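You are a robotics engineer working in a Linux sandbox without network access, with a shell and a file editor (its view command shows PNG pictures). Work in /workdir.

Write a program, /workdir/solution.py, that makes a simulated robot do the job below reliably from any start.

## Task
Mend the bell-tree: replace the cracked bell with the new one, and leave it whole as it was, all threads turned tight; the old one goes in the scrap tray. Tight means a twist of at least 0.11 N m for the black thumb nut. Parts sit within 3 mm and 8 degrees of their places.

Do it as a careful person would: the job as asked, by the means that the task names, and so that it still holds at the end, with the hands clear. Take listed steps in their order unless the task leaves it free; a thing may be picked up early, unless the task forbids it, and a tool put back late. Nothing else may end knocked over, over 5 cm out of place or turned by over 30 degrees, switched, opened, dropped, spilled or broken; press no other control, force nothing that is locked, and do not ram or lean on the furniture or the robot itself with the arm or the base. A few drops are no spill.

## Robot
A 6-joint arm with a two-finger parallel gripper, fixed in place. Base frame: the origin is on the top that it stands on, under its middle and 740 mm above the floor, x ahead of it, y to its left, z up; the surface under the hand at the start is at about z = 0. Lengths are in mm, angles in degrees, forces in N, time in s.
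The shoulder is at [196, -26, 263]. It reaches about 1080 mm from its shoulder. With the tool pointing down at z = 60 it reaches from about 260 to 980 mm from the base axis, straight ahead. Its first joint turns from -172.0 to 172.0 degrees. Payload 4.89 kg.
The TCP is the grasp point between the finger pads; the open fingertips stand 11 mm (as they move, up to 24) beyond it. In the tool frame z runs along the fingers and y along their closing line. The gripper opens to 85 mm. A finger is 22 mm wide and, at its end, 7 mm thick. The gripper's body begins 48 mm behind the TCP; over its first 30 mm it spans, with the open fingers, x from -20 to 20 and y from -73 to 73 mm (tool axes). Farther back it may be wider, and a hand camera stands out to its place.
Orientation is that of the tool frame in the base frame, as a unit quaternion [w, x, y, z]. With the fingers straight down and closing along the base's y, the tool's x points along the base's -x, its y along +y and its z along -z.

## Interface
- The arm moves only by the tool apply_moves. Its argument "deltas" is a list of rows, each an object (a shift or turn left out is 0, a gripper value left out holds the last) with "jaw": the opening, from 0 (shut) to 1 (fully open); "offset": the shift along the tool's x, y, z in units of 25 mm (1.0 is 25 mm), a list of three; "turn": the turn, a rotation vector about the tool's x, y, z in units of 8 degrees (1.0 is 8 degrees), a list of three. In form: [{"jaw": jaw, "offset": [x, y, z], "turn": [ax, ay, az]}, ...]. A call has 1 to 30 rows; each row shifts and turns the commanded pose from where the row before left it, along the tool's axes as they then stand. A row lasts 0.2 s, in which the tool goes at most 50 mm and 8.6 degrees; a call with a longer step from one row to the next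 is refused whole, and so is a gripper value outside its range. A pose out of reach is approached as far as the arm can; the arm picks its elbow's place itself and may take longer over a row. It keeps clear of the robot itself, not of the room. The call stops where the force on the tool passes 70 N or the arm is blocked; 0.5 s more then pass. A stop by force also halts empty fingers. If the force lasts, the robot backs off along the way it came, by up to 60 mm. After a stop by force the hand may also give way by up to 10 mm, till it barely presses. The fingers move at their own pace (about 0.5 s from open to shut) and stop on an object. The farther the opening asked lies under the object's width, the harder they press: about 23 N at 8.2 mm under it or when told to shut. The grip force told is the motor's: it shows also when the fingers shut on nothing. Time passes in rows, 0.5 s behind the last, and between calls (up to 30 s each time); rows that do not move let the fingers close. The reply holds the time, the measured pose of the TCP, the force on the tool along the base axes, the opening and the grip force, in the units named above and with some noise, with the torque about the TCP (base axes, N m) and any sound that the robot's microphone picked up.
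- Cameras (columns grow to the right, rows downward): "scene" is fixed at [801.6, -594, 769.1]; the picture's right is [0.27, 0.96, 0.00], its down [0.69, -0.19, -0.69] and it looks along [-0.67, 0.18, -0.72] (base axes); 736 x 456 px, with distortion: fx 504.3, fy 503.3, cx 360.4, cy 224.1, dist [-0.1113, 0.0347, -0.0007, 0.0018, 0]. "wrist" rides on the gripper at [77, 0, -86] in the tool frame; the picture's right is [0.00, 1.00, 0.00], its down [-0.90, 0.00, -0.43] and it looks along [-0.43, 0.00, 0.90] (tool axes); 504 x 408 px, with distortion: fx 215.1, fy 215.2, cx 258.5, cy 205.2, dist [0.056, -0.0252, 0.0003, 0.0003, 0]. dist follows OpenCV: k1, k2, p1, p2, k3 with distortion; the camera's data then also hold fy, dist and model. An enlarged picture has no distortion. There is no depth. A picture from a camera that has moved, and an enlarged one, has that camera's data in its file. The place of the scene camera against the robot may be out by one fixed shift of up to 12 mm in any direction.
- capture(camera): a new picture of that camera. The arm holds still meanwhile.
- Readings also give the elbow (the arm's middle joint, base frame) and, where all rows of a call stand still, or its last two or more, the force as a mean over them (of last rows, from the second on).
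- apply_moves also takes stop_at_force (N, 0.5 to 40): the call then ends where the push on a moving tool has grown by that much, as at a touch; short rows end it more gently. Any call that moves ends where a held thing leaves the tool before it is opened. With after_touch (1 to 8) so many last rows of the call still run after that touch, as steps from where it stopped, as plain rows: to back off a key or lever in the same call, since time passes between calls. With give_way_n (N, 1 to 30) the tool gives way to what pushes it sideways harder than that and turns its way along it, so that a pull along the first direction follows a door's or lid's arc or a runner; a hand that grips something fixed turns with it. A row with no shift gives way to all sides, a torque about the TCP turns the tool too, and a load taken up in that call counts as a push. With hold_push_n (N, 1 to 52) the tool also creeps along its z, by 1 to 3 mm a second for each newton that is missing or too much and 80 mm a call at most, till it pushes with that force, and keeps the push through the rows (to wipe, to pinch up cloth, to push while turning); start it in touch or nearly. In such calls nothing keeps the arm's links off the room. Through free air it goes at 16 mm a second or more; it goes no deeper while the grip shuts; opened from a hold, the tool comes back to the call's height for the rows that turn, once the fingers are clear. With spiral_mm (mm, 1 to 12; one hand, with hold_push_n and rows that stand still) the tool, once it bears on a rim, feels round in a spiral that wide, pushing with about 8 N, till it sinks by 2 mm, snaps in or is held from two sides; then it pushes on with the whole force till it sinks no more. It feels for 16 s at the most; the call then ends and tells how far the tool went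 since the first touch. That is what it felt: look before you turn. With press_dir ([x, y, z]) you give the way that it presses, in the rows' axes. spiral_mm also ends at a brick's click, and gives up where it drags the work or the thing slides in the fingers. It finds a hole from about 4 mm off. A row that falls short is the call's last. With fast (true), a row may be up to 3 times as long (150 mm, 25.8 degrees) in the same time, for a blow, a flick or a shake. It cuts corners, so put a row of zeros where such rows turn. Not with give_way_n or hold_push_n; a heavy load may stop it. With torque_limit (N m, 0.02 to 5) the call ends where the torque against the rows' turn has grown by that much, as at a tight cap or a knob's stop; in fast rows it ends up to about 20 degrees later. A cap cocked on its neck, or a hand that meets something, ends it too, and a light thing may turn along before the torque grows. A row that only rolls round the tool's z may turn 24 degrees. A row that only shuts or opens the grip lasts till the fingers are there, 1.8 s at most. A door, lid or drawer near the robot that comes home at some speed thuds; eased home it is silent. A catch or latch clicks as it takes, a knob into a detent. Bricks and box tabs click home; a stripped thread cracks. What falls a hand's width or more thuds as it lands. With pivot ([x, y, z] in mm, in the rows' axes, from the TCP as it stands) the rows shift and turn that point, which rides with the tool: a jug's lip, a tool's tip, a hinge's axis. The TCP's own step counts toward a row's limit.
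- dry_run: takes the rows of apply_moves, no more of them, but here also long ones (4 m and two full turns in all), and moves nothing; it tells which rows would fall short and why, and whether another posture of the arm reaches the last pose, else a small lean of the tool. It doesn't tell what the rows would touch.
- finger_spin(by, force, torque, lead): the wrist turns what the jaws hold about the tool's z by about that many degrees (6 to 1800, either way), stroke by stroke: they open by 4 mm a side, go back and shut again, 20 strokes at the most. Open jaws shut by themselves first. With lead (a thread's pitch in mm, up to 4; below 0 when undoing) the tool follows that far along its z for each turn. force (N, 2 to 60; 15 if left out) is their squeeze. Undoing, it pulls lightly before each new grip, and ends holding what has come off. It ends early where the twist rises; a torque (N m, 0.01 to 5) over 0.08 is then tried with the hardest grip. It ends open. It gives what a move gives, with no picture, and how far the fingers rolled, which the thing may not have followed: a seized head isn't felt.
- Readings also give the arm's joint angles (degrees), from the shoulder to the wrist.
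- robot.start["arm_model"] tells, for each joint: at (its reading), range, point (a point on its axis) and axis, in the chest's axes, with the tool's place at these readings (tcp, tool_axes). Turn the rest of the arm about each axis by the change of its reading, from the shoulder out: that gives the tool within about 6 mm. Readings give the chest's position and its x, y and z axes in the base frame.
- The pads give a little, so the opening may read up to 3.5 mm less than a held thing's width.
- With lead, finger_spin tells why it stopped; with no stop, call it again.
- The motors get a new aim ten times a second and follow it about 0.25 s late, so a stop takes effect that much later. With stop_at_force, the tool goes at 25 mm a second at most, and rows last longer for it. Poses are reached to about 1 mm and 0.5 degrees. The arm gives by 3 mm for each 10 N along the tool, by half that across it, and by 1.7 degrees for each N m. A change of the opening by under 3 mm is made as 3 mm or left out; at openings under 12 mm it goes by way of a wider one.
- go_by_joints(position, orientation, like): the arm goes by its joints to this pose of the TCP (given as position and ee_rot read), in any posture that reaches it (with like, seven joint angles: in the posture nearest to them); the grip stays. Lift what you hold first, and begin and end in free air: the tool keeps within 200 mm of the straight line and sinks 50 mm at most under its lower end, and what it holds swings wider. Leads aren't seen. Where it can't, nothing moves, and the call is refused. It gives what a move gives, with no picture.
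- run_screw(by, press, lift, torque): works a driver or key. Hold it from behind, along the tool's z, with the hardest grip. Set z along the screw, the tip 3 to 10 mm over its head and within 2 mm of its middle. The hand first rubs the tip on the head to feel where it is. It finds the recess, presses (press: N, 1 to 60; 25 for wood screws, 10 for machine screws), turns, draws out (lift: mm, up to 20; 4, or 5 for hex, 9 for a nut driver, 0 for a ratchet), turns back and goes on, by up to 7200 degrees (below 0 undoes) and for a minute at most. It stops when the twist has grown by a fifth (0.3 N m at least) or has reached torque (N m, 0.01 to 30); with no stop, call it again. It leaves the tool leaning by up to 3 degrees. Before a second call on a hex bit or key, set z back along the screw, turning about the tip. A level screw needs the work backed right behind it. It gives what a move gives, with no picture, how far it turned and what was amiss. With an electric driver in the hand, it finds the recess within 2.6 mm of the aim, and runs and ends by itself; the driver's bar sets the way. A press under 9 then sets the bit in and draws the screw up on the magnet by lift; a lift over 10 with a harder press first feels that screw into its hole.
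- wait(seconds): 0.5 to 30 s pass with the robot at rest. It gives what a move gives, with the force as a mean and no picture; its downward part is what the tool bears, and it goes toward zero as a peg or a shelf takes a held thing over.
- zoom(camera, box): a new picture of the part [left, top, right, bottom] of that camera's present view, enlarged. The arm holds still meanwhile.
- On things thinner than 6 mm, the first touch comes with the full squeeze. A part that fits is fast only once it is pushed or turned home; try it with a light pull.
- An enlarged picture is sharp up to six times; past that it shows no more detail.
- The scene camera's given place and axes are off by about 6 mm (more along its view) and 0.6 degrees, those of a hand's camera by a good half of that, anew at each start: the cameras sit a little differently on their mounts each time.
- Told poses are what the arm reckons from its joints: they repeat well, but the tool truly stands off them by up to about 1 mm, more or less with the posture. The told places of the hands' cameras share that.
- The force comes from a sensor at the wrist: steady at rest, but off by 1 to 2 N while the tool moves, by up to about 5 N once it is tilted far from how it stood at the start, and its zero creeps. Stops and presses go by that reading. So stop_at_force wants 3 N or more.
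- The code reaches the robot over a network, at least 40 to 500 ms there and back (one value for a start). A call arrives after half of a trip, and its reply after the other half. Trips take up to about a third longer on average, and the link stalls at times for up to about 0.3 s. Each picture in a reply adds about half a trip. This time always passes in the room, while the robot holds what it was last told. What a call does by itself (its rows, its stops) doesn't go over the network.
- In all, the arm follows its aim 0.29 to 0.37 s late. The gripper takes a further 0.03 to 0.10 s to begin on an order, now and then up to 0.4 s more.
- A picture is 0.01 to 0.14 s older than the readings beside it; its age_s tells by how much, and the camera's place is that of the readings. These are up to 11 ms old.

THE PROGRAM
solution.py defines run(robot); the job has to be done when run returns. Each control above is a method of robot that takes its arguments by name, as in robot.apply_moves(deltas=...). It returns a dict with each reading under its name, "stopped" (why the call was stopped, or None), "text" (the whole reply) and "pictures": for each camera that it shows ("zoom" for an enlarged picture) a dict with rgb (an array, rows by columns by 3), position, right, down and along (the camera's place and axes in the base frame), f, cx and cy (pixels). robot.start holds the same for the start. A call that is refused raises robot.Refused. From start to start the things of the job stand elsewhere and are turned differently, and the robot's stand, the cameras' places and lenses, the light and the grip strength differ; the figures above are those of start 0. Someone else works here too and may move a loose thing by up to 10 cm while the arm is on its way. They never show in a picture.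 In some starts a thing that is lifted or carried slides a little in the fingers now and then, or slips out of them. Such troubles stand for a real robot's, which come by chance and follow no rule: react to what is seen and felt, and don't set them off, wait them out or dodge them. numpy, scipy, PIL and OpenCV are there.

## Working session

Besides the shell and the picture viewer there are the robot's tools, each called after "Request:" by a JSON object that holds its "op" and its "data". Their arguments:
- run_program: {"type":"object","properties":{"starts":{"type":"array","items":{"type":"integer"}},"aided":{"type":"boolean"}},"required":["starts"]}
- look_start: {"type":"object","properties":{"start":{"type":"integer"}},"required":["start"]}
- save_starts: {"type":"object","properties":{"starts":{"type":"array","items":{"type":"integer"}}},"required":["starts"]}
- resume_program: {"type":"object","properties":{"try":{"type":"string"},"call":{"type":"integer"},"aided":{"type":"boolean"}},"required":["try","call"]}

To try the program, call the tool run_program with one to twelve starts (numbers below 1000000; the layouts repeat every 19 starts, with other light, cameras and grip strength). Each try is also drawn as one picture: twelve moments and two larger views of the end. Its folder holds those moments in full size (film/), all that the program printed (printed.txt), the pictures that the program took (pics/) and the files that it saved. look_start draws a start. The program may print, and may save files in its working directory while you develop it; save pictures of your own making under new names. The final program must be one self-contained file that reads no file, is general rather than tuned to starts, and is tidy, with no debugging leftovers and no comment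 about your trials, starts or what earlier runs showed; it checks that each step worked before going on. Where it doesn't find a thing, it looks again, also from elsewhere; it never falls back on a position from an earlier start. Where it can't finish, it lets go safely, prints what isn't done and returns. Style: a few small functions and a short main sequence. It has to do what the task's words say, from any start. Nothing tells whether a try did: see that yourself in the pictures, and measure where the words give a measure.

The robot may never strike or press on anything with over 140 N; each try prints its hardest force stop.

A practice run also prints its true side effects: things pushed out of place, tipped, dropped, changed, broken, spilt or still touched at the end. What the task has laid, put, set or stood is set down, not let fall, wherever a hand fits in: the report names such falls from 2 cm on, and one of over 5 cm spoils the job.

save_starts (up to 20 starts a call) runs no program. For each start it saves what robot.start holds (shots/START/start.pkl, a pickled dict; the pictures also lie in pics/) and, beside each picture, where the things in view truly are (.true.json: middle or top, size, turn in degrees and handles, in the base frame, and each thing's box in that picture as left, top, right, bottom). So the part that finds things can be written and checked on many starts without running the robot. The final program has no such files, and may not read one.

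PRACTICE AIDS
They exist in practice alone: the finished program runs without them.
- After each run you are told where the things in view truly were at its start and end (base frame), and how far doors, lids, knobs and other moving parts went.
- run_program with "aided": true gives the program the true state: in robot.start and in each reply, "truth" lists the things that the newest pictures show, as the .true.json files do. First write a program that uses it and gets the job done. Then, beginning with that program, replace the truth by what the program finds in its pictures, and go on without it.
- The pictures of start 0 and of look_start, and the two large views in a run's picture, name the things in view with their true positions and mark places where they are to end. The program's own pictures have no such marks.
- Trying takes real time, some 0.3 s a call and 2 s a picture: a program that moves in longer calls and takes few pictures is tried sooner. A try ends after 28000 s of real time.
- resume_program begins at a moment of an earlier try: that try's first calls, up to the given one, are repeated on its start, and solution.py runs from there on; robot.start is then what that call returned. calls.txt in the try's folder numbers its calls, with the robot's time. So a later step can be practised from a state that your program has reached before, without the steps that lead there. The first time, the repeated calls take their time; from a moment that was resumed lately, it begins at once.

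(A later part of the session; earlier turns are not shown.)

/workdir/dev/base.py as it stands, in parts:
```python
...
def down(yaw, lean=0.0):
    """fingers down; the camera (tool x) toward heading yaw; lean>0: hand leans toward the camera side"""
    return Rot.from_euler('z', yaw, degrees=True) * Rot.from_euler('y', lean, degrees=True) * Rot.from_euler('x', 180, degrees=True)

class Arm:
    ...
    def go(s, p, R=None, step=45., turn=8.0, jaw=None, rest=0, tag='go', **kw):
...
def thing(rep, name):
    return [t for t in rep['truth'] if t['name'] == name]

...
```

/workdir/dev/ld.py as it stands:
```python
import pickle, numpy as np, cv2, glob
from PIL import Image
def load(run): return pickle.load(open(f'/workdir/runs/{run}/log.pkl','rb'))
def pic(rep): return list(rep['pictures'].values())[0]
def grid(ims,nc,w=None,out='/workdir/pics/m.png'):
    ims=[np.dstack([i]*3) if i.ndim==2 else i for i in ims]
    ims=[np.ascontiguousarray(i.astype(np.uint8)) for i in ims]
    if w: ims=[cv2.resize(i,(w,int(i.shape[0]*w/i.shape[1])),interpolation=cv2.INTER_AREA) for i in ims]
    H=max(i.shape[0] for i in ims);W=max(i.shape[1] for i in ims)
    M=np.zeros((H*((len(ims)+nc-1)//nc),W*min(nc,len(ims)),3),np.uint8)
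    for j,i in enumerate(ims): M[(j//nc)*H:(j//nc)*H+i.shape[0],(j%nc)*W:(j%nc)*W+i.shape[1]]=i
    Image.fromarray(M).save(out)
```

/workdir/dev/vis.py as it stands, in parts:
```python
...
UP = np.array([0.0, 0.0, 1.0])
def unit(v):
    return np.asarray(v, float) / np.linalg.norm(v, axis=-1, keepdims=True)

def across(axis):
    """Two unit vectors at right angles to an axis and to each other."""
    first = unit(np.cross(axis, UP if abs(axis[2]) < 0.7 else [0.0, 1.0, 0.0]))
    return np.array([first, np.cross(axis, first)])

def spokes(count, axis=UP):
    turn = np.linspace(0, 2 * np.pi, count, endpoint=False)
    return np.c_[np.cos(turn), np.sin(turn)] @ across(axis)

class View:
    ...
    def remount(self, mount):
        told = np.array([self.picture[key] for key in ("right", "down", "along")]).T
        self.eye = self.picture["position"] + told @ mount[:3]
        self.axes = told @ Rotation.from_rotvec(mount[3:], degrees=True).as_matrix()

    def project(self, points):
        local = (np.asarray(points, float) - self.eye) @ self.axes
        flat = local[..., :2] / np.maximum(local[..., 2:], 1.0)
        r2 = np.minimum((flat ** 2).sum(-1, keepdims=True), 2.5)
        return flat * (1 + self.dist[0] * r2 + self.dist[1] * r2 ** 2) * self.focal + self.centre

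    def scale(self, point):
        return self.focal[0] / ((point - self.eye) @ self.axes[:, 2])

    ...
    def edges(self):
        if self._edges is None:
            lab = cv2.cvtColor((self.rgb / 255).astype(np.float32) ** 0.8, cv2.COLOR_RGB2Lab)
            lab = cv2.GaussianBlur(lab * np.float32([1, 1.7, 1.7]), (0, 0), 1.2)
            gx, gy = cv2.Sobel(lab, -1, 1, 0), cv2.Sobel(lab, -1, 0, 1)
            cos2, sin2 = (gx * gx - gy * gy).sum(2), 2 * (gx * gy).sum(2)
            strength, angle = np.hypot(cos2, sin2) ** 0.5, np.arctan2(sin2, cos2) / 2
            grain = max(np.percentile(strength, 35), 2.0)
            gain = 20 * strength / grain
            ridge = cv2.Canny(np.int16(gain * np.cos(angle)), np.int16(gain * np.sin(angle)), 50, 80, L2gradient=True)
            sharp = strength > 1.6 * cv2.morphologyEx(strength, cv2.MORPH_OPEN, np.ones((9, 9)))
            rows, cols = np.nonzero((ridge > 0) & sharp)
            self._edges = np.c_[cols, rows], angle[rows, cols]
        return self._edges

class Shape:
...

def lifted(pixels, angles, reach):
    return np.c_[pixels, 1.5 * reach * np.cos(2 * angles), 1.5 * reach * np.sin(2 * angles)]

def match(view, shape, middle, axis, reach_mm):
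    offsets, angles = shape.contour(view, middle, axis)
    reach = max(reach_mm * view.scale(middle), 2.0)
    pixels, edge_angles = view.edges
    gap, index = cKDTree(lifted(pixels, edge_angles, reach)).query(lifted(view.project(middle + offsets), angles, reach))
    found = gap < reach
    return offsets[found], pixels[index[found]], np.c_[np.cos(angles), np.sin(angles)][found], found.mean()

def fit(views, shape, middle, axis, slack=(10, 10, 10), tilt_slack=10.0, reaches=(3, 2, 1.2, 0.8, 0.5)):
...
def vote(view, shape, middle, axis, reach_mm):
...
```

View /workdir/pics/m.png

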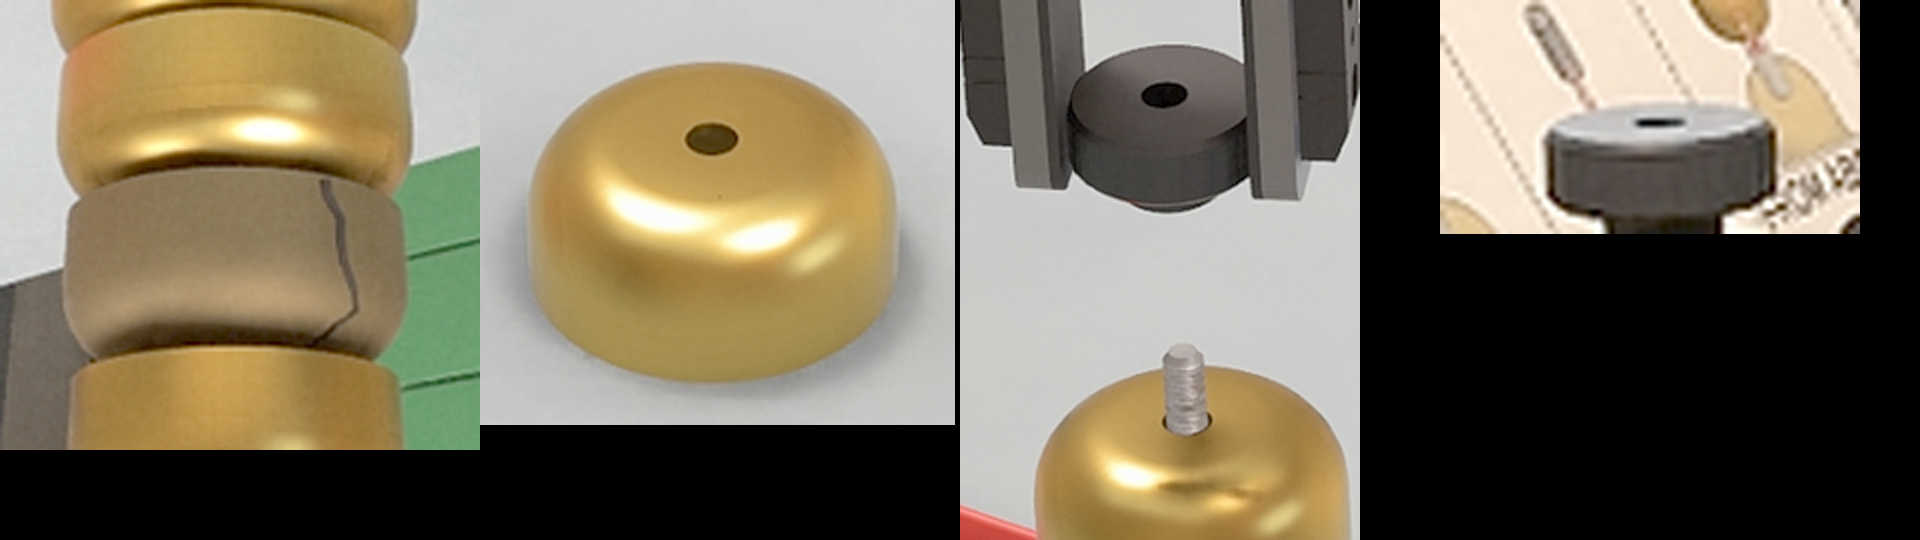

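```bash
cd /workdir/dev; cat > t5.py <<'EOF'
from cal import *
from vis import *
import time
np.set_printoptions(suppress=True,linewidth=200,precision=2)
def bell(R,z0=11,k=0.45,bore=3.35,H=22):
    t=np.linspace(0,np.pi/2,9)
    return Shape(np.r_[[[R,0]],np.c_[R*(k+(1-k)*np.cos(t)),z0+(H-z0)*np.sin(t)]],bore,2)
NUT=Shape([(7.3,0),(14.1,6.5),(14.1,14),(13.1,15)],3.3,15)
BASE=Shape([(55,0),(55,11)],0,0)
def calib2(L,idx,verbose=True):
    c=np.array(thing(L[0][1],'bell tree stand')[0]['centre'])*[1,1,0]
    vs=[View(pic(r)) for t,r in L if t=='nut']; obs=[]
    for i in idx:
        v=vs[i]
        for sh,z in ((NUT,189.5),(BASE,5.5)):
            m,s=vote(v,sh,c+[3,-3,z],UP,15)
            m,a,q=fit([v],sh,m,UP,slack=(30,30,30),tilt_slack=0.01)
            if q[0]>0.55: obs.append((v,z,(m-v.eye)@v.axes,i,q[0]))
    def res(x):
        out=[]
        for v,z,loc,i,q in obs:
            v.remount(x[3:]); e=(x[:3]+[0,0,z]-v.eye)@v.axes-loc; d=unit(loc)
            out.append(np.r_[across(d)@e,e@d])
        return np.array(out)
    W=np.array([[5,5,1/(np.linalg.norm(o[2])/(14 if o[1]>100 else 55)*0.15)] for o in obs])
    r=least_squares(lambda x:np.r_[(res(x)*W).ravel(),x[2]/0.7,x[3:6]/3,x[6:9]/0.3],np.r_[c,np.zeros(6)],loss='soft_l1')
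    if verbose:
        print((r.x[:3]-c),r.x[3:])
        if verbose>1:
            print('   ',' '.join(f"{o[3]}{'n' if o[1]>100 else 'b'}:q{o[4]:.2f},{np.hypot(*e[:2]):.2f},{e[2]:.1f}" for o,e in zip(obs,res(r.x))))
    return r.x
if __name__=='__main__':
    D=[]
    for s in (1,2,4,7,8,10,13,17):
        L=load(f'006_start{s}')
        x=calib2(L,range(8),2); calib2(L,[0,1,2,4,5,6])
        vs=[View(pic(r),x[3:]) for t,r in L if t=='bell']
        T=thing(L[-1][1],'new bell')[0]; c=np.array(T['centre'])
        sh=bell(28.6)
        axes=[UP]+list(unit(UP+0.3*spokes(8)))
        vo=[vote(vs[1],sh,c+[6,5,0],a,20) for a in axes]; k=np.argmax([v[1] for v in vo])
        m,a,q=fit(vs[1:2],sh,vo[k][0],axes[k])
        m,a,q=fit(vs,sh,m,a)
        print(s,m-c,round(np.degrees(np.arccos(a[2])),1),T['tilt'],np.array(q))
        D.append([vs,m,a,c,T['tilt']])
    for P in [(28.6,11,.45),(28.6,9,.45),(28.6,13,.45),(28.6,11,.3),(28.6,11,.6),(28.6,9,.6),(28.6,13,.3),(28.6,7,.5),(28.4,11,.45),(28.8,11,.45)]:
        r=[fit(vs,bell(*P),m,a,reaches=(1.5,0.8,.5)) for vs,m,a,c,t in D]
        print(P,np.mean([x[2] for x in r]).round(3),np.array([x[0][2]-d[3][2] for x,d in zip(r,D)]),np.array([np.degrees(np.arccos(x[1][2]))-d[4] for x,d in zip(r,D)]))
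EOF
python3 t5.py
```

```text
[ 1.04 -0.76 -0.61] [ 2.19 -1.68  0.11  0.09  0.1  -0.63]
    0n:q0.93,0.28,1.0 0b:q0.97,1.31,-2.7 1n:q0.93,0.39,0.9 1b:q1.00,0.27,2.3 2n:q0.93,0.25,0.5 2b:q1.00,0.48,2.1 3n:q1.00,0.08,3.9 4n:q0.89,0.98,-2.4 4b:q0.83,0.63,-0.7 5n:q0.87,0.38,-2.3 5b:q0.89,0.05,-0.5 6n:q0.93,0.16,-2.7 6b:q0.89,0.05,-0.7 7n:q1.00,0.11,4.4
[ 1.06 -0.78 -1.35] [ 2.25 -1.39  0.32  0.13  0.1  -0.62]
1 [ 1.51 -0.7  -2.78] 20.5 20 [0.77 0.87 0.14]
[1.04 0.12 0.04] [ 1.35  1.55 -0.88 -0.06  0.05  0.13]
    0n:q0.95,0.01,-1.0 0b:q1.00,0.18,0.5 1n:q0.95,0.06,-1.9 1b:q1.00,0.10,0.3 2n:q0.94,0.18,-1.5 2b:q1.00,0.09,0.0 3n:q1.00,0.14,1.6 4n:q0.90,0.33,-4.9 4b:q1.00,0.49,-3.1 5n:q0.98,0.20,0.5 5b:q1.00,0.04,0.6 6n:q0.92,0.46,-4.8 6b:q1.00,0.23,0.6 7n:q0.99,0.19,2.0
[1.08 0.14 0.01] [ 1.66  1.5  -1.07 -0.06  0.01  0.19]
2 [ 1.03  0.22 -3.96] 22.5 20 [0.78 0.83 0.37]
[-0.95 -0.35 -0.01] [-3.12  1.1  -0.87 -0.57  0.1  -0.62]
    0n:q0.95,0.14,-0.4 0b:q1.00,0.22,2.1 1n:q0.95,0.04,-0.3 1b:q1.00,0.21,1.2 2n:q0.95,0.09,-0.4 2b:q1.00,0.22,1.4 3n:q0.95,0.32,3.0 4n:q0.90,0.47,-2.9 4b:q0.99,0.27,-2.1 5n:q0.91,0.38,-3.0 5b:q1.00,0.89,2.2 6n:q0.92,0.33,-3.4 6b:q0.99,0.28,-1.9 7n:q0.94,0.25,3.2
[-0.97 -0.41 -0.24] [-3.22  0.98 -1.18 -0.58  0.11 -0.64]
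4 [-0.67 -0.9  -2.35] 19.4 19 [0.75 0.88 0.23]
[ 0.1  -0.17 -0.03] [-0.24 -1.17 -4.24 -0.44 -0.02 -0.1 ]
    0n:q0.93,0.13,-1.6 0b:q1.00,0.27,-0.4 1n:q0.94,0.12,-1.8 1b:q1.00,0.25,-0.3 2n:q0.95,0.08,-2.1 2b:q1.00,0.26,0.1 3n:q0.96,0.22,1.4 4n:q0.94,0.54,-5.2 4b:q1.00,0.07,-0.1 5n:q1.00,0.31,0.3 5b:q1.00,0.07,0.2 6n:q1.00,0.16,0.3 6b:q1.00,0.24,0.0 7n:q0.99,0.23,0.8
[ 0.09 -0.22 -0.12] [-0.34 -1.14 -4.27 -0.44 -0.01 -0.12]
7 [-0.49  0.24 -5.19] 0.7 0 [0.68 0.87 0.36]
[-0.74  0.05 -0.04] [-2.67 -0.23 -3.42  0.31  0.14 -0.02]
    0n:q0.93,0.05,-2.4 0b:q1.00,0.39,0.3 1n:q0.89,0.05,-1.6 1b:q1.00,0.19,0.2 2n:q0.93,0.15,-2.7 2b:q1.00,0.50,-0.1 3n:q0.99,0.21,1.4 4n:q1.00,0.13,-0.0 4b:q1.00,0.29,-0.2 5n:q0.98,0.29,-0.4 5b:q0.94,0.30,-0.2 6n:q1.00,0.29,0.2 6b:q0.93,0.10,-0.1 7n:q0.97,0.23,1.7
[-0.79  0.09  0.03] [-2.78 -0.33 -3.58  0.3   0.15 -0.04]
8 [-1.8   0.16 -6.53] 17.0 16 [0.9  0.84 0.45]
[-0.25  0.84 -0.2 ] [-0.28  1.68 -2.62  0.11  0.1  -0.09]
    0n:q0.94,0.08,-2.7 0b:q1.00,0.36,0.2 1n:q0.94,0.11,-3.6 1b:q1.00,0.34,-0.3 2n:q0.93,0.09,-3.2 2b:q1.00,0.31,-0.1 3n:q0.97,0.45,1.0 4n:q0.90,0.55,-5.3 4b:q1.00,0.18,-0.2 5n:q0.97,0.29,0.1 5b:q1.00,0.04,0.3 6n:q1.00,0.17,0.0 6b:q1.00,0.20,0.0 7n:q0.95,0.20,1.6
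[-0.27  0.9  -0.2 ] [-0.19  1.63 -2.72  0.11  0.09 -0.07]
10 [-0.51  1.02 -4.94] 1.7 0 [0.75 0.88 0.41]
[-0.41 -0.68 -0.31] [-2.02  2.07 -0.03 -0.17  0.05  0.19]
    0n:q0.95,0.07,-2.0 0b:q1.00,0.42,0.5 1n:q0.95,0.02,-2.0 1b:q1.00,0.50,-0.5 2n:q0.94,0.32,-2.8 2b:q1.00,0.69,0.0 3n:q1.00,0.44,1.1 4n:q1.00,0.55,0.1 4b:q1.00,0.22,-0.1 5n:q0.87,0.07,-5.3 5b:q1.00,0.16,-0.1 6n:q0.84,0.05,-5.7 6b:q1.00,0.20,0.4 7n:q0.98,0.64,1.3
[-0.5  -0.7  -0.27] [-2.16  1.92 -0.18 -0.19  0.07  0.16]
13 [-0.79  0.09 -5.55] 19.6 19 [0.83 0.86 0.49]
[ 0.52 -1.02 -0.09] [-1.93  2.   -3.8   0.35  0.01 -0.19]
    0n:q0.94,0.07,-2.3 0b:q1.00,0.24,-0.2 1n:q0.95,0.07,-1.1 1b:q1.00,0.04,0.2 2n:q0.95,0.10,-2.4 2b:q1.00,0.25,-0.4 3n:q0.99,0.20,1.1 4n:q0.95,0.54,-5.3 4b:q1.00,0.11,0.1 5n:q1.00,0.26,0.0 5b:q1.00,0.12,-0.2 6n:q1.00,0.23,0.5 6b:q1.00,0.15,0.0 7n:q0.99,0.16,1.9
[ 0.56 -1.   -0.18] [-1.54  1.98 -3.85  0.35 -0.03 -0.12]
17 [ 0.13 -0.63 -5.66] 17.8 17 [0.75 0.8  0.34]
(28.6, 11, 0.45) 0.66 [-3.24 -4.36 -2.42 -5.17 -6.68 -4.97 -5.55 -5.7 ] [0.59 3.07 0.41 0.74 1.07 1.67 0.56 0.78]
(28.6, 9, 0.45) 0.722 [-1.58 -2.92 -0.63 -4.22 -4.47 -3.18 -3.74 -3.51] [-0.56  0.84 -0.66  0.6  -0.08  1.5  -0.39 -0.37]
(28.6, 13, 0.45) 0.595 [-4.94 -5.23 -4.48 -7.13 -9.11 -6.53 -7.87 -8.3 ] [1.77 4.48 1.76 1.57 1.68 2.21 1.73 1.63]
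(28.6, 11, 0.3) 0.662 [-2.92 -4.09 -1.96 -4.83 -6.62 -4.62 -5.14 -5.26] [0.29 2.43 0.16 1.03 0.96 1.77 0.31 0.57]
(28.6, 11, 0.6) 0.634 [-3.66 -4.48 -3.3  -5.65 -7.3  -5.51 -6.37 -6.75] [1.06 3.24 1.03 0.74 1.03 1.78 1.14 1.12]
(28.6, 9, 0.6) 0.707 [-2.44 -2.75 -1.63 -4.79 -5.17 -3.91 -4.62 -4.59] [0.14 0.82 0.03 0.82 0.35 1.36 0.12 0.31]
(28.6, 13, 0.3) 0.591 [-4.69 -5.3  -4.23 -6.75 -8.77 -6.41 -7.59 -8.02] [1.55 4.39 1.57 1.66 1.5  2.31 1.59 1.57]
(28.6, 7, 0.5) 0.777 [ 0.09 -1.4   0.75 -3.48 -2.97 -1.58 -2.61 -2.11] [-1.28 -0.36 -1.63  0.55 -0.79  1.1  -1.13 -0.98]
(28.4, 11, 0.45) 0.732 [-1.79 -3.07 -1.14 -3.84 -4.64 -3.87 -4.08 -4.07] [0.52 2.44 0.24 0.56 0.9  1.29 0.58 0.75]
(28.8, 11, 0.45) 0.594 [-4.52 -5.49 -3.83 -5.98 -9.   -5.79 -7.21 -7.51] [0.58 3.25 0.54 1.3  0.9  2.23 0.65 0.81]
```

```bash
cd /workdir/dev; python3 - <<'EOF'
s=open('vis.py').read()
s=s.replace("""            self._edges = np.c_[cols, rows], angle[rows, cols]
""","""            faint = 1 - strength / cv2.dilate(strength + 1e-3, np.ones((15, 15)))
            self._edges = np.c_[cols, rows], angle[rows, cols], faint[rows, cols]
""")
s=s.replace("""def lifted(pixels, angles, reach):
    return np.c_[pixels, 1.5 * reach * np.cos(2 * angles), 1.5 * reach * np.sin(2 * angles)]""","""def lifted(pixels, angles, faint, reach):
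    return np.c_[pixels / reach, 1.5 * np.cos(2 * angles), 1.5 * np.sin(2 * angles), 0.7 * faint]""")
s=s.replace("""    pixels, edge_angles = view.edges
    gap, index = cKDTree(lifted(pixels, edge_angles, reach)).query(lifted(view.project(middle + offsets), angles, reach))
    found = gap < reach""","""    pixels = view.edges[0]
    gap, index = cKDTree(lifted(*view.edges, reach)).query(lifted(view.project(middle + offsets), angles, 0 * angles, reach))
    found = gap < 1""")
s=s.replace("pixels, edge_angles = view.edges","pixels, edge_angles, _ = view.edges")
open('vis.py','w').write(s)
s=open('t5.py').read()
s=s[:s.index("    for P in [")]+'''    from scipy.optimize import minimize
    def bell2(P):
        R,R1,z0,k,bore=P; t=np.linspace(0,np.pi/2,9)
        return Shape(np.r_[[[R,0]],np.c_[R1*(k+(1-k)*np.cos(t)),z0+(22-z0)*np.sin(t)]],bore,2)
    P=np.array([28.5,28,9,.45,3.35])
    for it in range(6):
        for d in D:
            d[1][2]=d[3][2]
            d[1],d[2],q=fit(d[0],bell2(P),d[1],d[2],slack=(10,10,0.05),reaches=(2,1.2,0.8,.5))
        def cost(P):
            out=[]
            for vs,m,a,c,t in D:
                for v in vs[1:]:
                    o,px,n,q=match(v,bell2(P),m,a,1.0)
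                    g=((v.project(m+o)-px)*n).sum(1)/v.scale(m)
                    out.append(np.minimum(g*g,0.16).mean()*q+(1-q)*.16)
            return np.mean(out)
        r=minimize(cost,P,method='Nelder-Mead',options=dict(maxfev=60,initial_simplex=np.r_[[P],P+np.diag([.2,.2,1,.1,.1])])); P=r.x; print(P,r.fun**.5)
    r=[fit(vs,bell2(P),m,a,reaches=(1.5,0.8,.5)) for vs,m,a,c,t in D]
    print(np.mean([x[2] for x in r],0),np.array([x[0][2]-d[3][2] for x,d in zip(r,D)]),np.array([np.degrees(np.arccos(x[1][2]))-d[4] for x,d in zip(r,D)]))
'''
s=s.replace("x=calib2(L,range(8),2); calib2(L,[0,1,2,4,5,6])","x=calib2(L,range(8),2)")
open('t5.py','w').write(s)
EOF
python3 t5.py
```

```text
[ 1.02 -0.78 -0.01] [ 2.25 -1.15  2.36  0.12  0.09 -0.24]
    0n:q0.93,0.10,-1.9 0b:q1.00,0.49,-0.1 1n:q0.93,0.39,-1.9 1b:q1.00,0.44,-0.5 2n:q0.93,0.07,-2.3 2b:q1.00,0.27,-0.7 3n:q0.99,0.07,1.2 4n:q0.96,0.25,0.4 4b:q0.92,0.08,0.0 5n:q0.87,0.21,0.2 5b:q0.90,0.05,-0.2 6n:q1.00,0.27,0.4 6b:q0.88,0.02,0.0 7n:q0.99,0.12,1.6
1 [ 0.96 -0.49 -4.89] 20.4 20 [0.78 0.88 0.18]
[1.01 0.05 0.15] [ 1.18  1.71 -0.36 -0.04  0.07  0.16]
    0n:q0.95,0.08,-1.6 0b:q1.00,0.18,-0.2 1n:q0.95,0.06,-2.5 1b:q1.00,0.06,-0.3 2n:q0.94,0.09,-2.2 2b:q1.00,0.12,-0.6 3n:q1.00,0.07,1.0 4n:q1.00,0.15,0.4 4b:q1.00,0.11,0.1 5n:q0.94,0.28,0.0 5b:q1.00,0.18,-0.1 6n:q1.00,0.06,0.5 6b:q1.00,0.14,-0.0 7n:q0.98,0.06,1.3
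2 [ 0.88  0.19 -4.47] 22.4 20 [0.8  0.79 0.35]
[-0.93 -0.31  0.22] [-3.03  1.44  0.87 -0.52  0.09 -0.29]
    0n:q0.95,0.10,-2.4 0b:q1.00,0.29,0.2 1n:q0.95,0.07,-2.3 1b:q1.00,0.18,-0.7 2n:q0.95,0.12,-2.4 2b:q1.00,0.29,-0.5 3n:q0.94,0.29,1.0 4n:q0.93,0.21,0.3 4b:q1.00,0.09,0.0 5n:q0.90,0.21,0.0 5b:q1.00,0.22,0.2 6n:q0.94,0.17,0.2 6b:q1.00,0.21,0.1 7n:q0.94,0.23,1.2
4 [-1.11 -0.64 -4.4 ] 19.4 19 [0.79 0.84 0.24]
[ 0.1  -0.18 -0.01] [-0.31 -1.15 -4.21 -0.44 -0.02 -0.1 ]
    0n:q0.95,0.12,-1.4 0b:q1.00,0.24,-0.6 1n:q0.94,0.12,-1.9 1b:q1.00,0.27,-0.4 2n:q0.95,0.05,-2.1 2b:q1.00,0.24,0.1 3n:q0.96,0.26,1.3 4n:q0.99,0.13,0.1 4b:q1.00,0.05,-0.2 5n:q0.98,0.28,0.2 5b:q1.00,0.08,0.1 6n:q1.00,0.17,0.2 6b:q1.00,0.24,-0.0 7n:q0.98,0.21,0.8
7 [-0.43  0.22 -5.86] 0.7 0 [0.71 0.87 0.21]
[-0.75  0.05 -0.04] [-2.67 -0.23 -3.42  0.31  0.14 -0.02]
    0n:q0.93,0.04,-2.4 0b:q1.00,0.39,0.4 1n:q0.90,0.06,-1.9 1b:q1.00,0.19,0.1 2n:q0.93,0.16,-2.5 2b:q1.00,0.50,-0.0 3n:q0.98,0.21,1.4 4n:q0.99,0.13,-0.0 4b:q1.00,0.29,-0.2 5n:q0.93,0.29,-0.4 5b:q0.94,0.30,-0.2 6n:q0.95,0.29,0.2 6b:q0.93,0.10,-0.1 7n:q0.97,0.23,1.7
8 [-1.8   0.17 -6.57] 17.1 16 [0.89 0.84 0.43]
[-0.26  0.83 -0.23] [-0.3   1.64 -2.53  0.1   0.1  -0.09]
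    0n:q0.94,0.07,-2.8 0b:q1.00,0.37,0.1 1n:q0.94,0.10,-3.7 1b:q1.00,0.33,-0.5 2n:q0.93,0.08,-3.5 2b:q1.00,0.31,-0.2 3n:q0.97,0.42,1.0 4n:q0.99,0.30,-0.1 4b:q1.00,0.21,-0.2 5n:q0.91,0.24,0.1 5b:q1.00,0.01,0.3 6n:q1.00,0.19,-0.0 6b:q1.00,0.18,-0.0 7n:q0.95,0.21,1.5
10 [-0.55  1.04 -5.  ] 1.7 0 [0.75 0.88 0.41]
[-0.35 -0.65 -0.4 ] [-2.07  1.81  0.31 -0.22  0.07  0.18]
    0n:q0.95,0.12,-2.3 0b:q1.00,0.37,0.2 1n:q0.95,0.05,-2.2 1b:q1.00,0.46,-0.7 2n:q0.94,0.39,-3.1 2b:q1.00,0.96,-0.1 3n:q1.00,0.48,0.9 4n:q0.94,0.70,0.1 4b:q1.00,0.21,-0.3 5n:q0.90,0.33,0.1 5b:q1.00,0.07,-0.2 6n:q0.98,0.22,0.5 6b:q1.00,0.18,0.2 7n:q0.97,0.58,1.1
13 [-0.9   0.19 -5.83] 19.6 19 [0.84 0.87 0.46]
[ 0.51 -1.03 -0.07] [-2.    2.   -3.75  0.35  0.02 -0.2 ]
    0n:q0.94,0.08,-2.4 0b:q1.00,0.23,-0.2 1n:q0.95,0.08,-1.2 1b:q1.00,0.06,0.1 2n:q0.95,0.07,-2.4 2b:q1.00,0.24,-0.5 3n:q0.98,0.15,1.1 4n:q0.99,0.08,0.6 4b:q1.00,0.12,0.0 5n:q0.98,0.31,-0.1 5b:q1.00,0.10,-0.4 6n:q1.00,0.21,0.5 6b:q1.00,0.14,-0.2 7n:q0.99,0.14,1.8
17 [ 0.1  -0.62 -5.67] 17.8 17 [0.74 0.8  0.34]
[28.26 27.92  8.89  0.49  3.45] 0.21651794046047806
[28.18 27.89  8.75  0.54  3.47] 0.21349698924067373
[28.13 27.86  8.98  0.57  3.5 ] 0.2107556444098409
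[28.07 27.83  8.96  0.61  3.49] 0.20810877424920338
[28.02 27.83  9.19  0.6   3.51] 0.20666310090091203
[27.96 27.81  9.35  0.61  3.51] 0.20556147516212475
[0.93 0.91 0.86] [ 1.01  0.66  1.63  0.38 -0.21  0.33 -0.61  0.23] [ 0.74  0.91 -0.09  0.03  0.2   0.4   0.36  0.19]
```

```bash
cd /workdir; cat dev/base.py > solution.py; cat >> solution.py <<'EOF'

def run(robot):
    import time
    a = Arm(robot)
    a.note = lambda rep, tag='': (setattr(a, 'last', rep), rep)[1]
    a.go([219, -521, 245], down(92, -39))
    out = open('out.txt', 'w')
    for b in ([-20, -309], [145, -335]):
      for lean in (-39, -20, 0):
        line = ''
        for dH in range(-150, 151, 30):
            H = np.degrees(np.arctan2(b[1], b[0] - 60)) + 180 - 22 + dH
            p, R = a.p, a.R
            rows = []
            for q, Q in (([b[0] / 2 + 110, b[1] / 2 - 260, 245], down((H + 92) / 2, lean / 2 - 20)), ([*b, 245], down(H, lean)), ([*b, 30], down(H, lean))):
                rows += a.rows(q, Q, 1000, 1000); a.p, a.R = np.array(q, float), Q
            a.p, a.R = p, R
            t = time.time()
            r = robot.dry_run(deltas=rows)
            print(b, lean, dH, round(time.time() - t, 1), {k: v for k, v in r.items() if k != 'truth'}, file=out)
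EOF
```

```text
(no output)
```

Request:
{"op": "run_program", "data": {"starts": [8], "aided": true}}

```text
start 8: the program ran to its end; ended at 39 s after 67 calls; force stops 0; side effects: none; picture: runs/007_start8/film.png
truly, at the start (base frame, mm): bell tree stand middle [219.0, -521.0, 97.0], turned 115.0 degrees; brass bell middle [219.0, -521.0, 52.0], turned 115.0 degrees; brass bell middle [219.0, -521.0, 75.0], turned 115.0 degrees; brass bell middle [219.0, -521.0, 99.0], turned 115.0 degrees; new bell middle [-20.0, -309.0, 18.0], turned -31.0 degrees; brass bell middle [219.0, -521.0, 147.0], turned 115.0 degrees; brass bell middle [219.0, -521.0, 171.0], turned 115.0 degrees; black thumb nut middle [219.0, -521.0, 190.0], turned 115.0 degrees; cracked bell middle [219.0, -521.0, 123.0], turned 115.0 degrees; scrap tray top [364.0, -598.0, 4.0], turned 135.0 degrees
truly, at the end (base frame, mm): bell tree stand middle [219.0, -521.0, 97.0], turned 115.0 degrees; brass bell middle [219.0, -521.0, 52.0], turned 115.0 degrees; brass bell middle [219.0, -521.0, 75.0], turned 115.0 degrees; brass bell middle [219.0, -521.0, 99.0], turned 115.0 degrees; new bell middle [-20.0, -309.0, 18.0], turned -31.0 degrees; brass bell middle [219.0, -521.0, 147.0], turned 115.0 degrees; brass bell middle [219.0, -521.0, 171.0], turned 115.0 degrees; black thumb nut middle [219.0, -521.0, 190.0], turned 115.0 degrees; cracked bell middle [219.0, -521.0, 123.0], turned 115.0 degrees; scrap tray top [364.0, -598.0, 4.0], turned 135.0 degrees; scrap tray middle [364.0, -598.0, 13.0], turned 135.0 degrees; felted board middle [76.0, -309.0, 6.0], turned 137.0 degrees; bell tree leaflet middle [-181.0, -429.0, 133.0], turned 140.0 degrees
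```

```bash
cd /workdir; f=$(ls -d runs/*_start8 | tail -1); head -2 $f/out.txt | cut -c1-700; cut -c1-150 $f/out.txt | sed "s/{'stopped': None, 'text': //" | cut -c1-110 | head -45
```

```text
[-20, -309] -39 -150 1.1 {'stopped': None, 'text': "would fall short: row 1, 2, 3 (row 1: the arm would meet the robot's body; short by 38.0 mm and 22.0 degrees; no clear posture reaches the last pose from here)", 'would fall short': "row 1, 2, 3 (row 1: the arm would meet the robot's body; short by 38.0 mm and 22.0 degrees; no clear posture reaches the last pose from here)", 'pictures': {}}
[-20, -309] -39 -120 1.0 {'stopped': None, 'text': "would fall short: row 1, 2, 3 (row 1: the arm would meet the robot's body; short by 26.0 mm and 13.0 degrees; no clear posture reaches the last pose from here)", 'would fall short': "row 1, 2, 3 (row 1: the arm would meet the robot's body; short by 26.0 mm and 13.0 degrees; no clear posture reaches the last pose from here)", 'pictures': {}}
[-20, -309] -39 -150 1.1 "would fall short: row 1, 2, 3 (row 1: the arm would meet the robot's body; short by 
[-20, -309] -39 -120 1.0 "would fall short: row 1, 2, 3 (row 1: the arm would meet the robot's body; short by 
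[-20, -309] -39 -90 0.9 "would fall short: row 1, 2, 3 (row 1: the arm would meet the robot's body; short by 1
[-20, -309] -39 -60 1.0 "would fall short: row 2, 3 (row 2: the arm would meet the robot's body; short by 152.
[-20, -309] -39 -30 1.4 "would fall short: row 2, 3 (row 2: the arm would meet the robot's body; short by 125.
[-20, -309] -39 0 0.7 "would fall short: row 2, 3 (row 2: the arm would meet the robot's body; short by 87.0 m
[-20, -309] -39 30 0.6 "would fall short: row 2, 3 (row 2: the arm would meet the robot's body; short by 30.0 
[-20, -309] -39 60 0.4 "would fall short: row 3 (row 3: the arm would meet the robot's body; short by 56.0 mm 
[-20, -309] -39 90 0.5 'every row is in reach', 'every row is in reach': '', 'pictures': {}}
[-20, -309] -39 120 0.5 'every row is in reach', 'every row is in reach': '', 'pictures': {}}
[-20, -309] -39 150 0.7 "would fall short: row 3 (row 3: the arm would meet the robot's body; short by 168.0 m
[-20, -309] -20 -150 1.0 "would fall short: row 1, 2, 3 (row 1: the arm would meet the robot's body; short by 
[-20, -309] -20 -120 1.1 "would fall short: row 1, 2, 3 (row 1: the arm would meet the robot's body; short by 
[-20, -309] -20 -90 1.0 "would fall short: row 2, 3 (row 2: the arm would meet the robot's body; short by 159.
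[-20, -309] -20 -60 1.4 "would fall short: row 2, 3 (row 2: the arm would meet the robot's body; short by 139.
[-20, -309] -20 -30 0.8 "would fall short: row 2, 3 (row 2: the arm would meet the robot's body; short by 113.
[-20, -309] -20 0 0.8 "would fall short: row 2, 3 (row 2: the arm would meet the robot's body; short by 82.0 m
[-20, -309] -20 30 0.7 "would fall short: row 2, 3 (row 2: the arm would meet the robot's body; short by 59.0 
[-20, -309] -20 60 0.9 "would fall short: row 2, 3 (row 2: the arm would meet the robot's body; short by 49.0 
[-20, -309] -20 90 0.8 "would fall short: row 2, 3 (row 2: the arm would meet the robot's body; short by 44.0 
[-20, -309] -20 120 0.6 "would fall short: row 2, 3 (row 2: the arm would meet the robot's body; short by 32.0
[-20, -309] -20 150 0.5 "would fall short: row 2, 3 (row 2: the arm would meet the robot's body; short by 29.0
[-20, -309] 0 -150 1.2 "would fall short: row 1, 2, 3 (row 1: the arm would meet the robot's body; short by 17
[-20, -309] 0 -120 0.9 "would fall short: row 1, 2, 3 (row 1: the arm would meet the robot's body; short by 7.
[-20, -309] 0 -90 1.1 "would fall short: row 2, 3 (row 2: the arm would meet the robot's body; short by 152.0 
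[-20, -309] 0 -60 0.9 "would fall short: row 2, 3 (row 2: the arm would meet the robot's body; short by 136.0 
[-20, -309] 0 -30 0.8 "would fall short: row 2, 3 (row 2: the arm would meet the robot's body; short by 121.0 
[-20, -309] 0 0 0.7 "would fall short: row 2, 3 (row 2: the arm would meet the robot's body; short by 110.0 mm
[-20, -309] 0 30 0.8 "would fall short: row 2, 3 (row 2: the arm would meet the robot's body; short by 101.0 m
[-20, -309] 0 60 0.7 "would fall short: row 2, 3 (row 2: the arm would meet the robot's body; short by 95.0 mm
[-20, -309] 0 90 0.7 "would fall short: row 2, 3 (row 2: the arm would meet the robot's body; short by 91.0 mm
[-20, -309] 0 120 0.9 "would fall short: row 2, 3 (row 2: the arm would meet the robot's body; short by 89.0 m
[-20, -309] 0 150 0.7 "would fall short: row 2, 3 (row 2: the arm would meet the robot's body; short by 88.0 m
[145, -335] -39 -150 1.6 "would fall short: row 2, 3 (row 2: the arm would meet the robot's body; short by 92.
[145, -335] -39 -120 0.8 "would fall short: row 2, 3 (row 2: the arm would meet the robot's body; short by 76.
[145, -335] -39 -90 0.9 "would fall short: row 2, 3 (row 2: the arm would meet the robot's body; short by 55.0
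[145, -335] -39 -60 0.6 "would fall short: row 2, 3 (row 2: the arm would meet the robot's body; short by 24.0
[145, -335] -39 -30 0.6 'every row is in reach', 'every row is in reach': '', 'pictures': {}}
[145, -335] -39 0 0.7 'every row is in reach', 'every row is in reach': '', 'pictures': {}}
[145, -335] -39 30 0.5 'every row is in reach', 'every row is in reach': '', 'pictures': {}}
[145, -335] -39 60 0.6 'every row is in reach', 'every row is in reach': '', 'pictures': {}}
[145, -335] -39 90 0.6 'every row is in reach', 'every row is in reach': '', 'pictures': {}}
[145, -335] -39 120 0.6 'every row is in reach', 'every row is in reach': '', 'pictures': {}}
[145, -335] -39 150 1.1 "would fall short: row 3 (row 3: the arm would meet the robot's body; short by 24.0 mm
[145, -335] -20 -150 0.7 "would fall short: row 2, 3 (row 2: the arm would meet the robot's body; short by 86.
```

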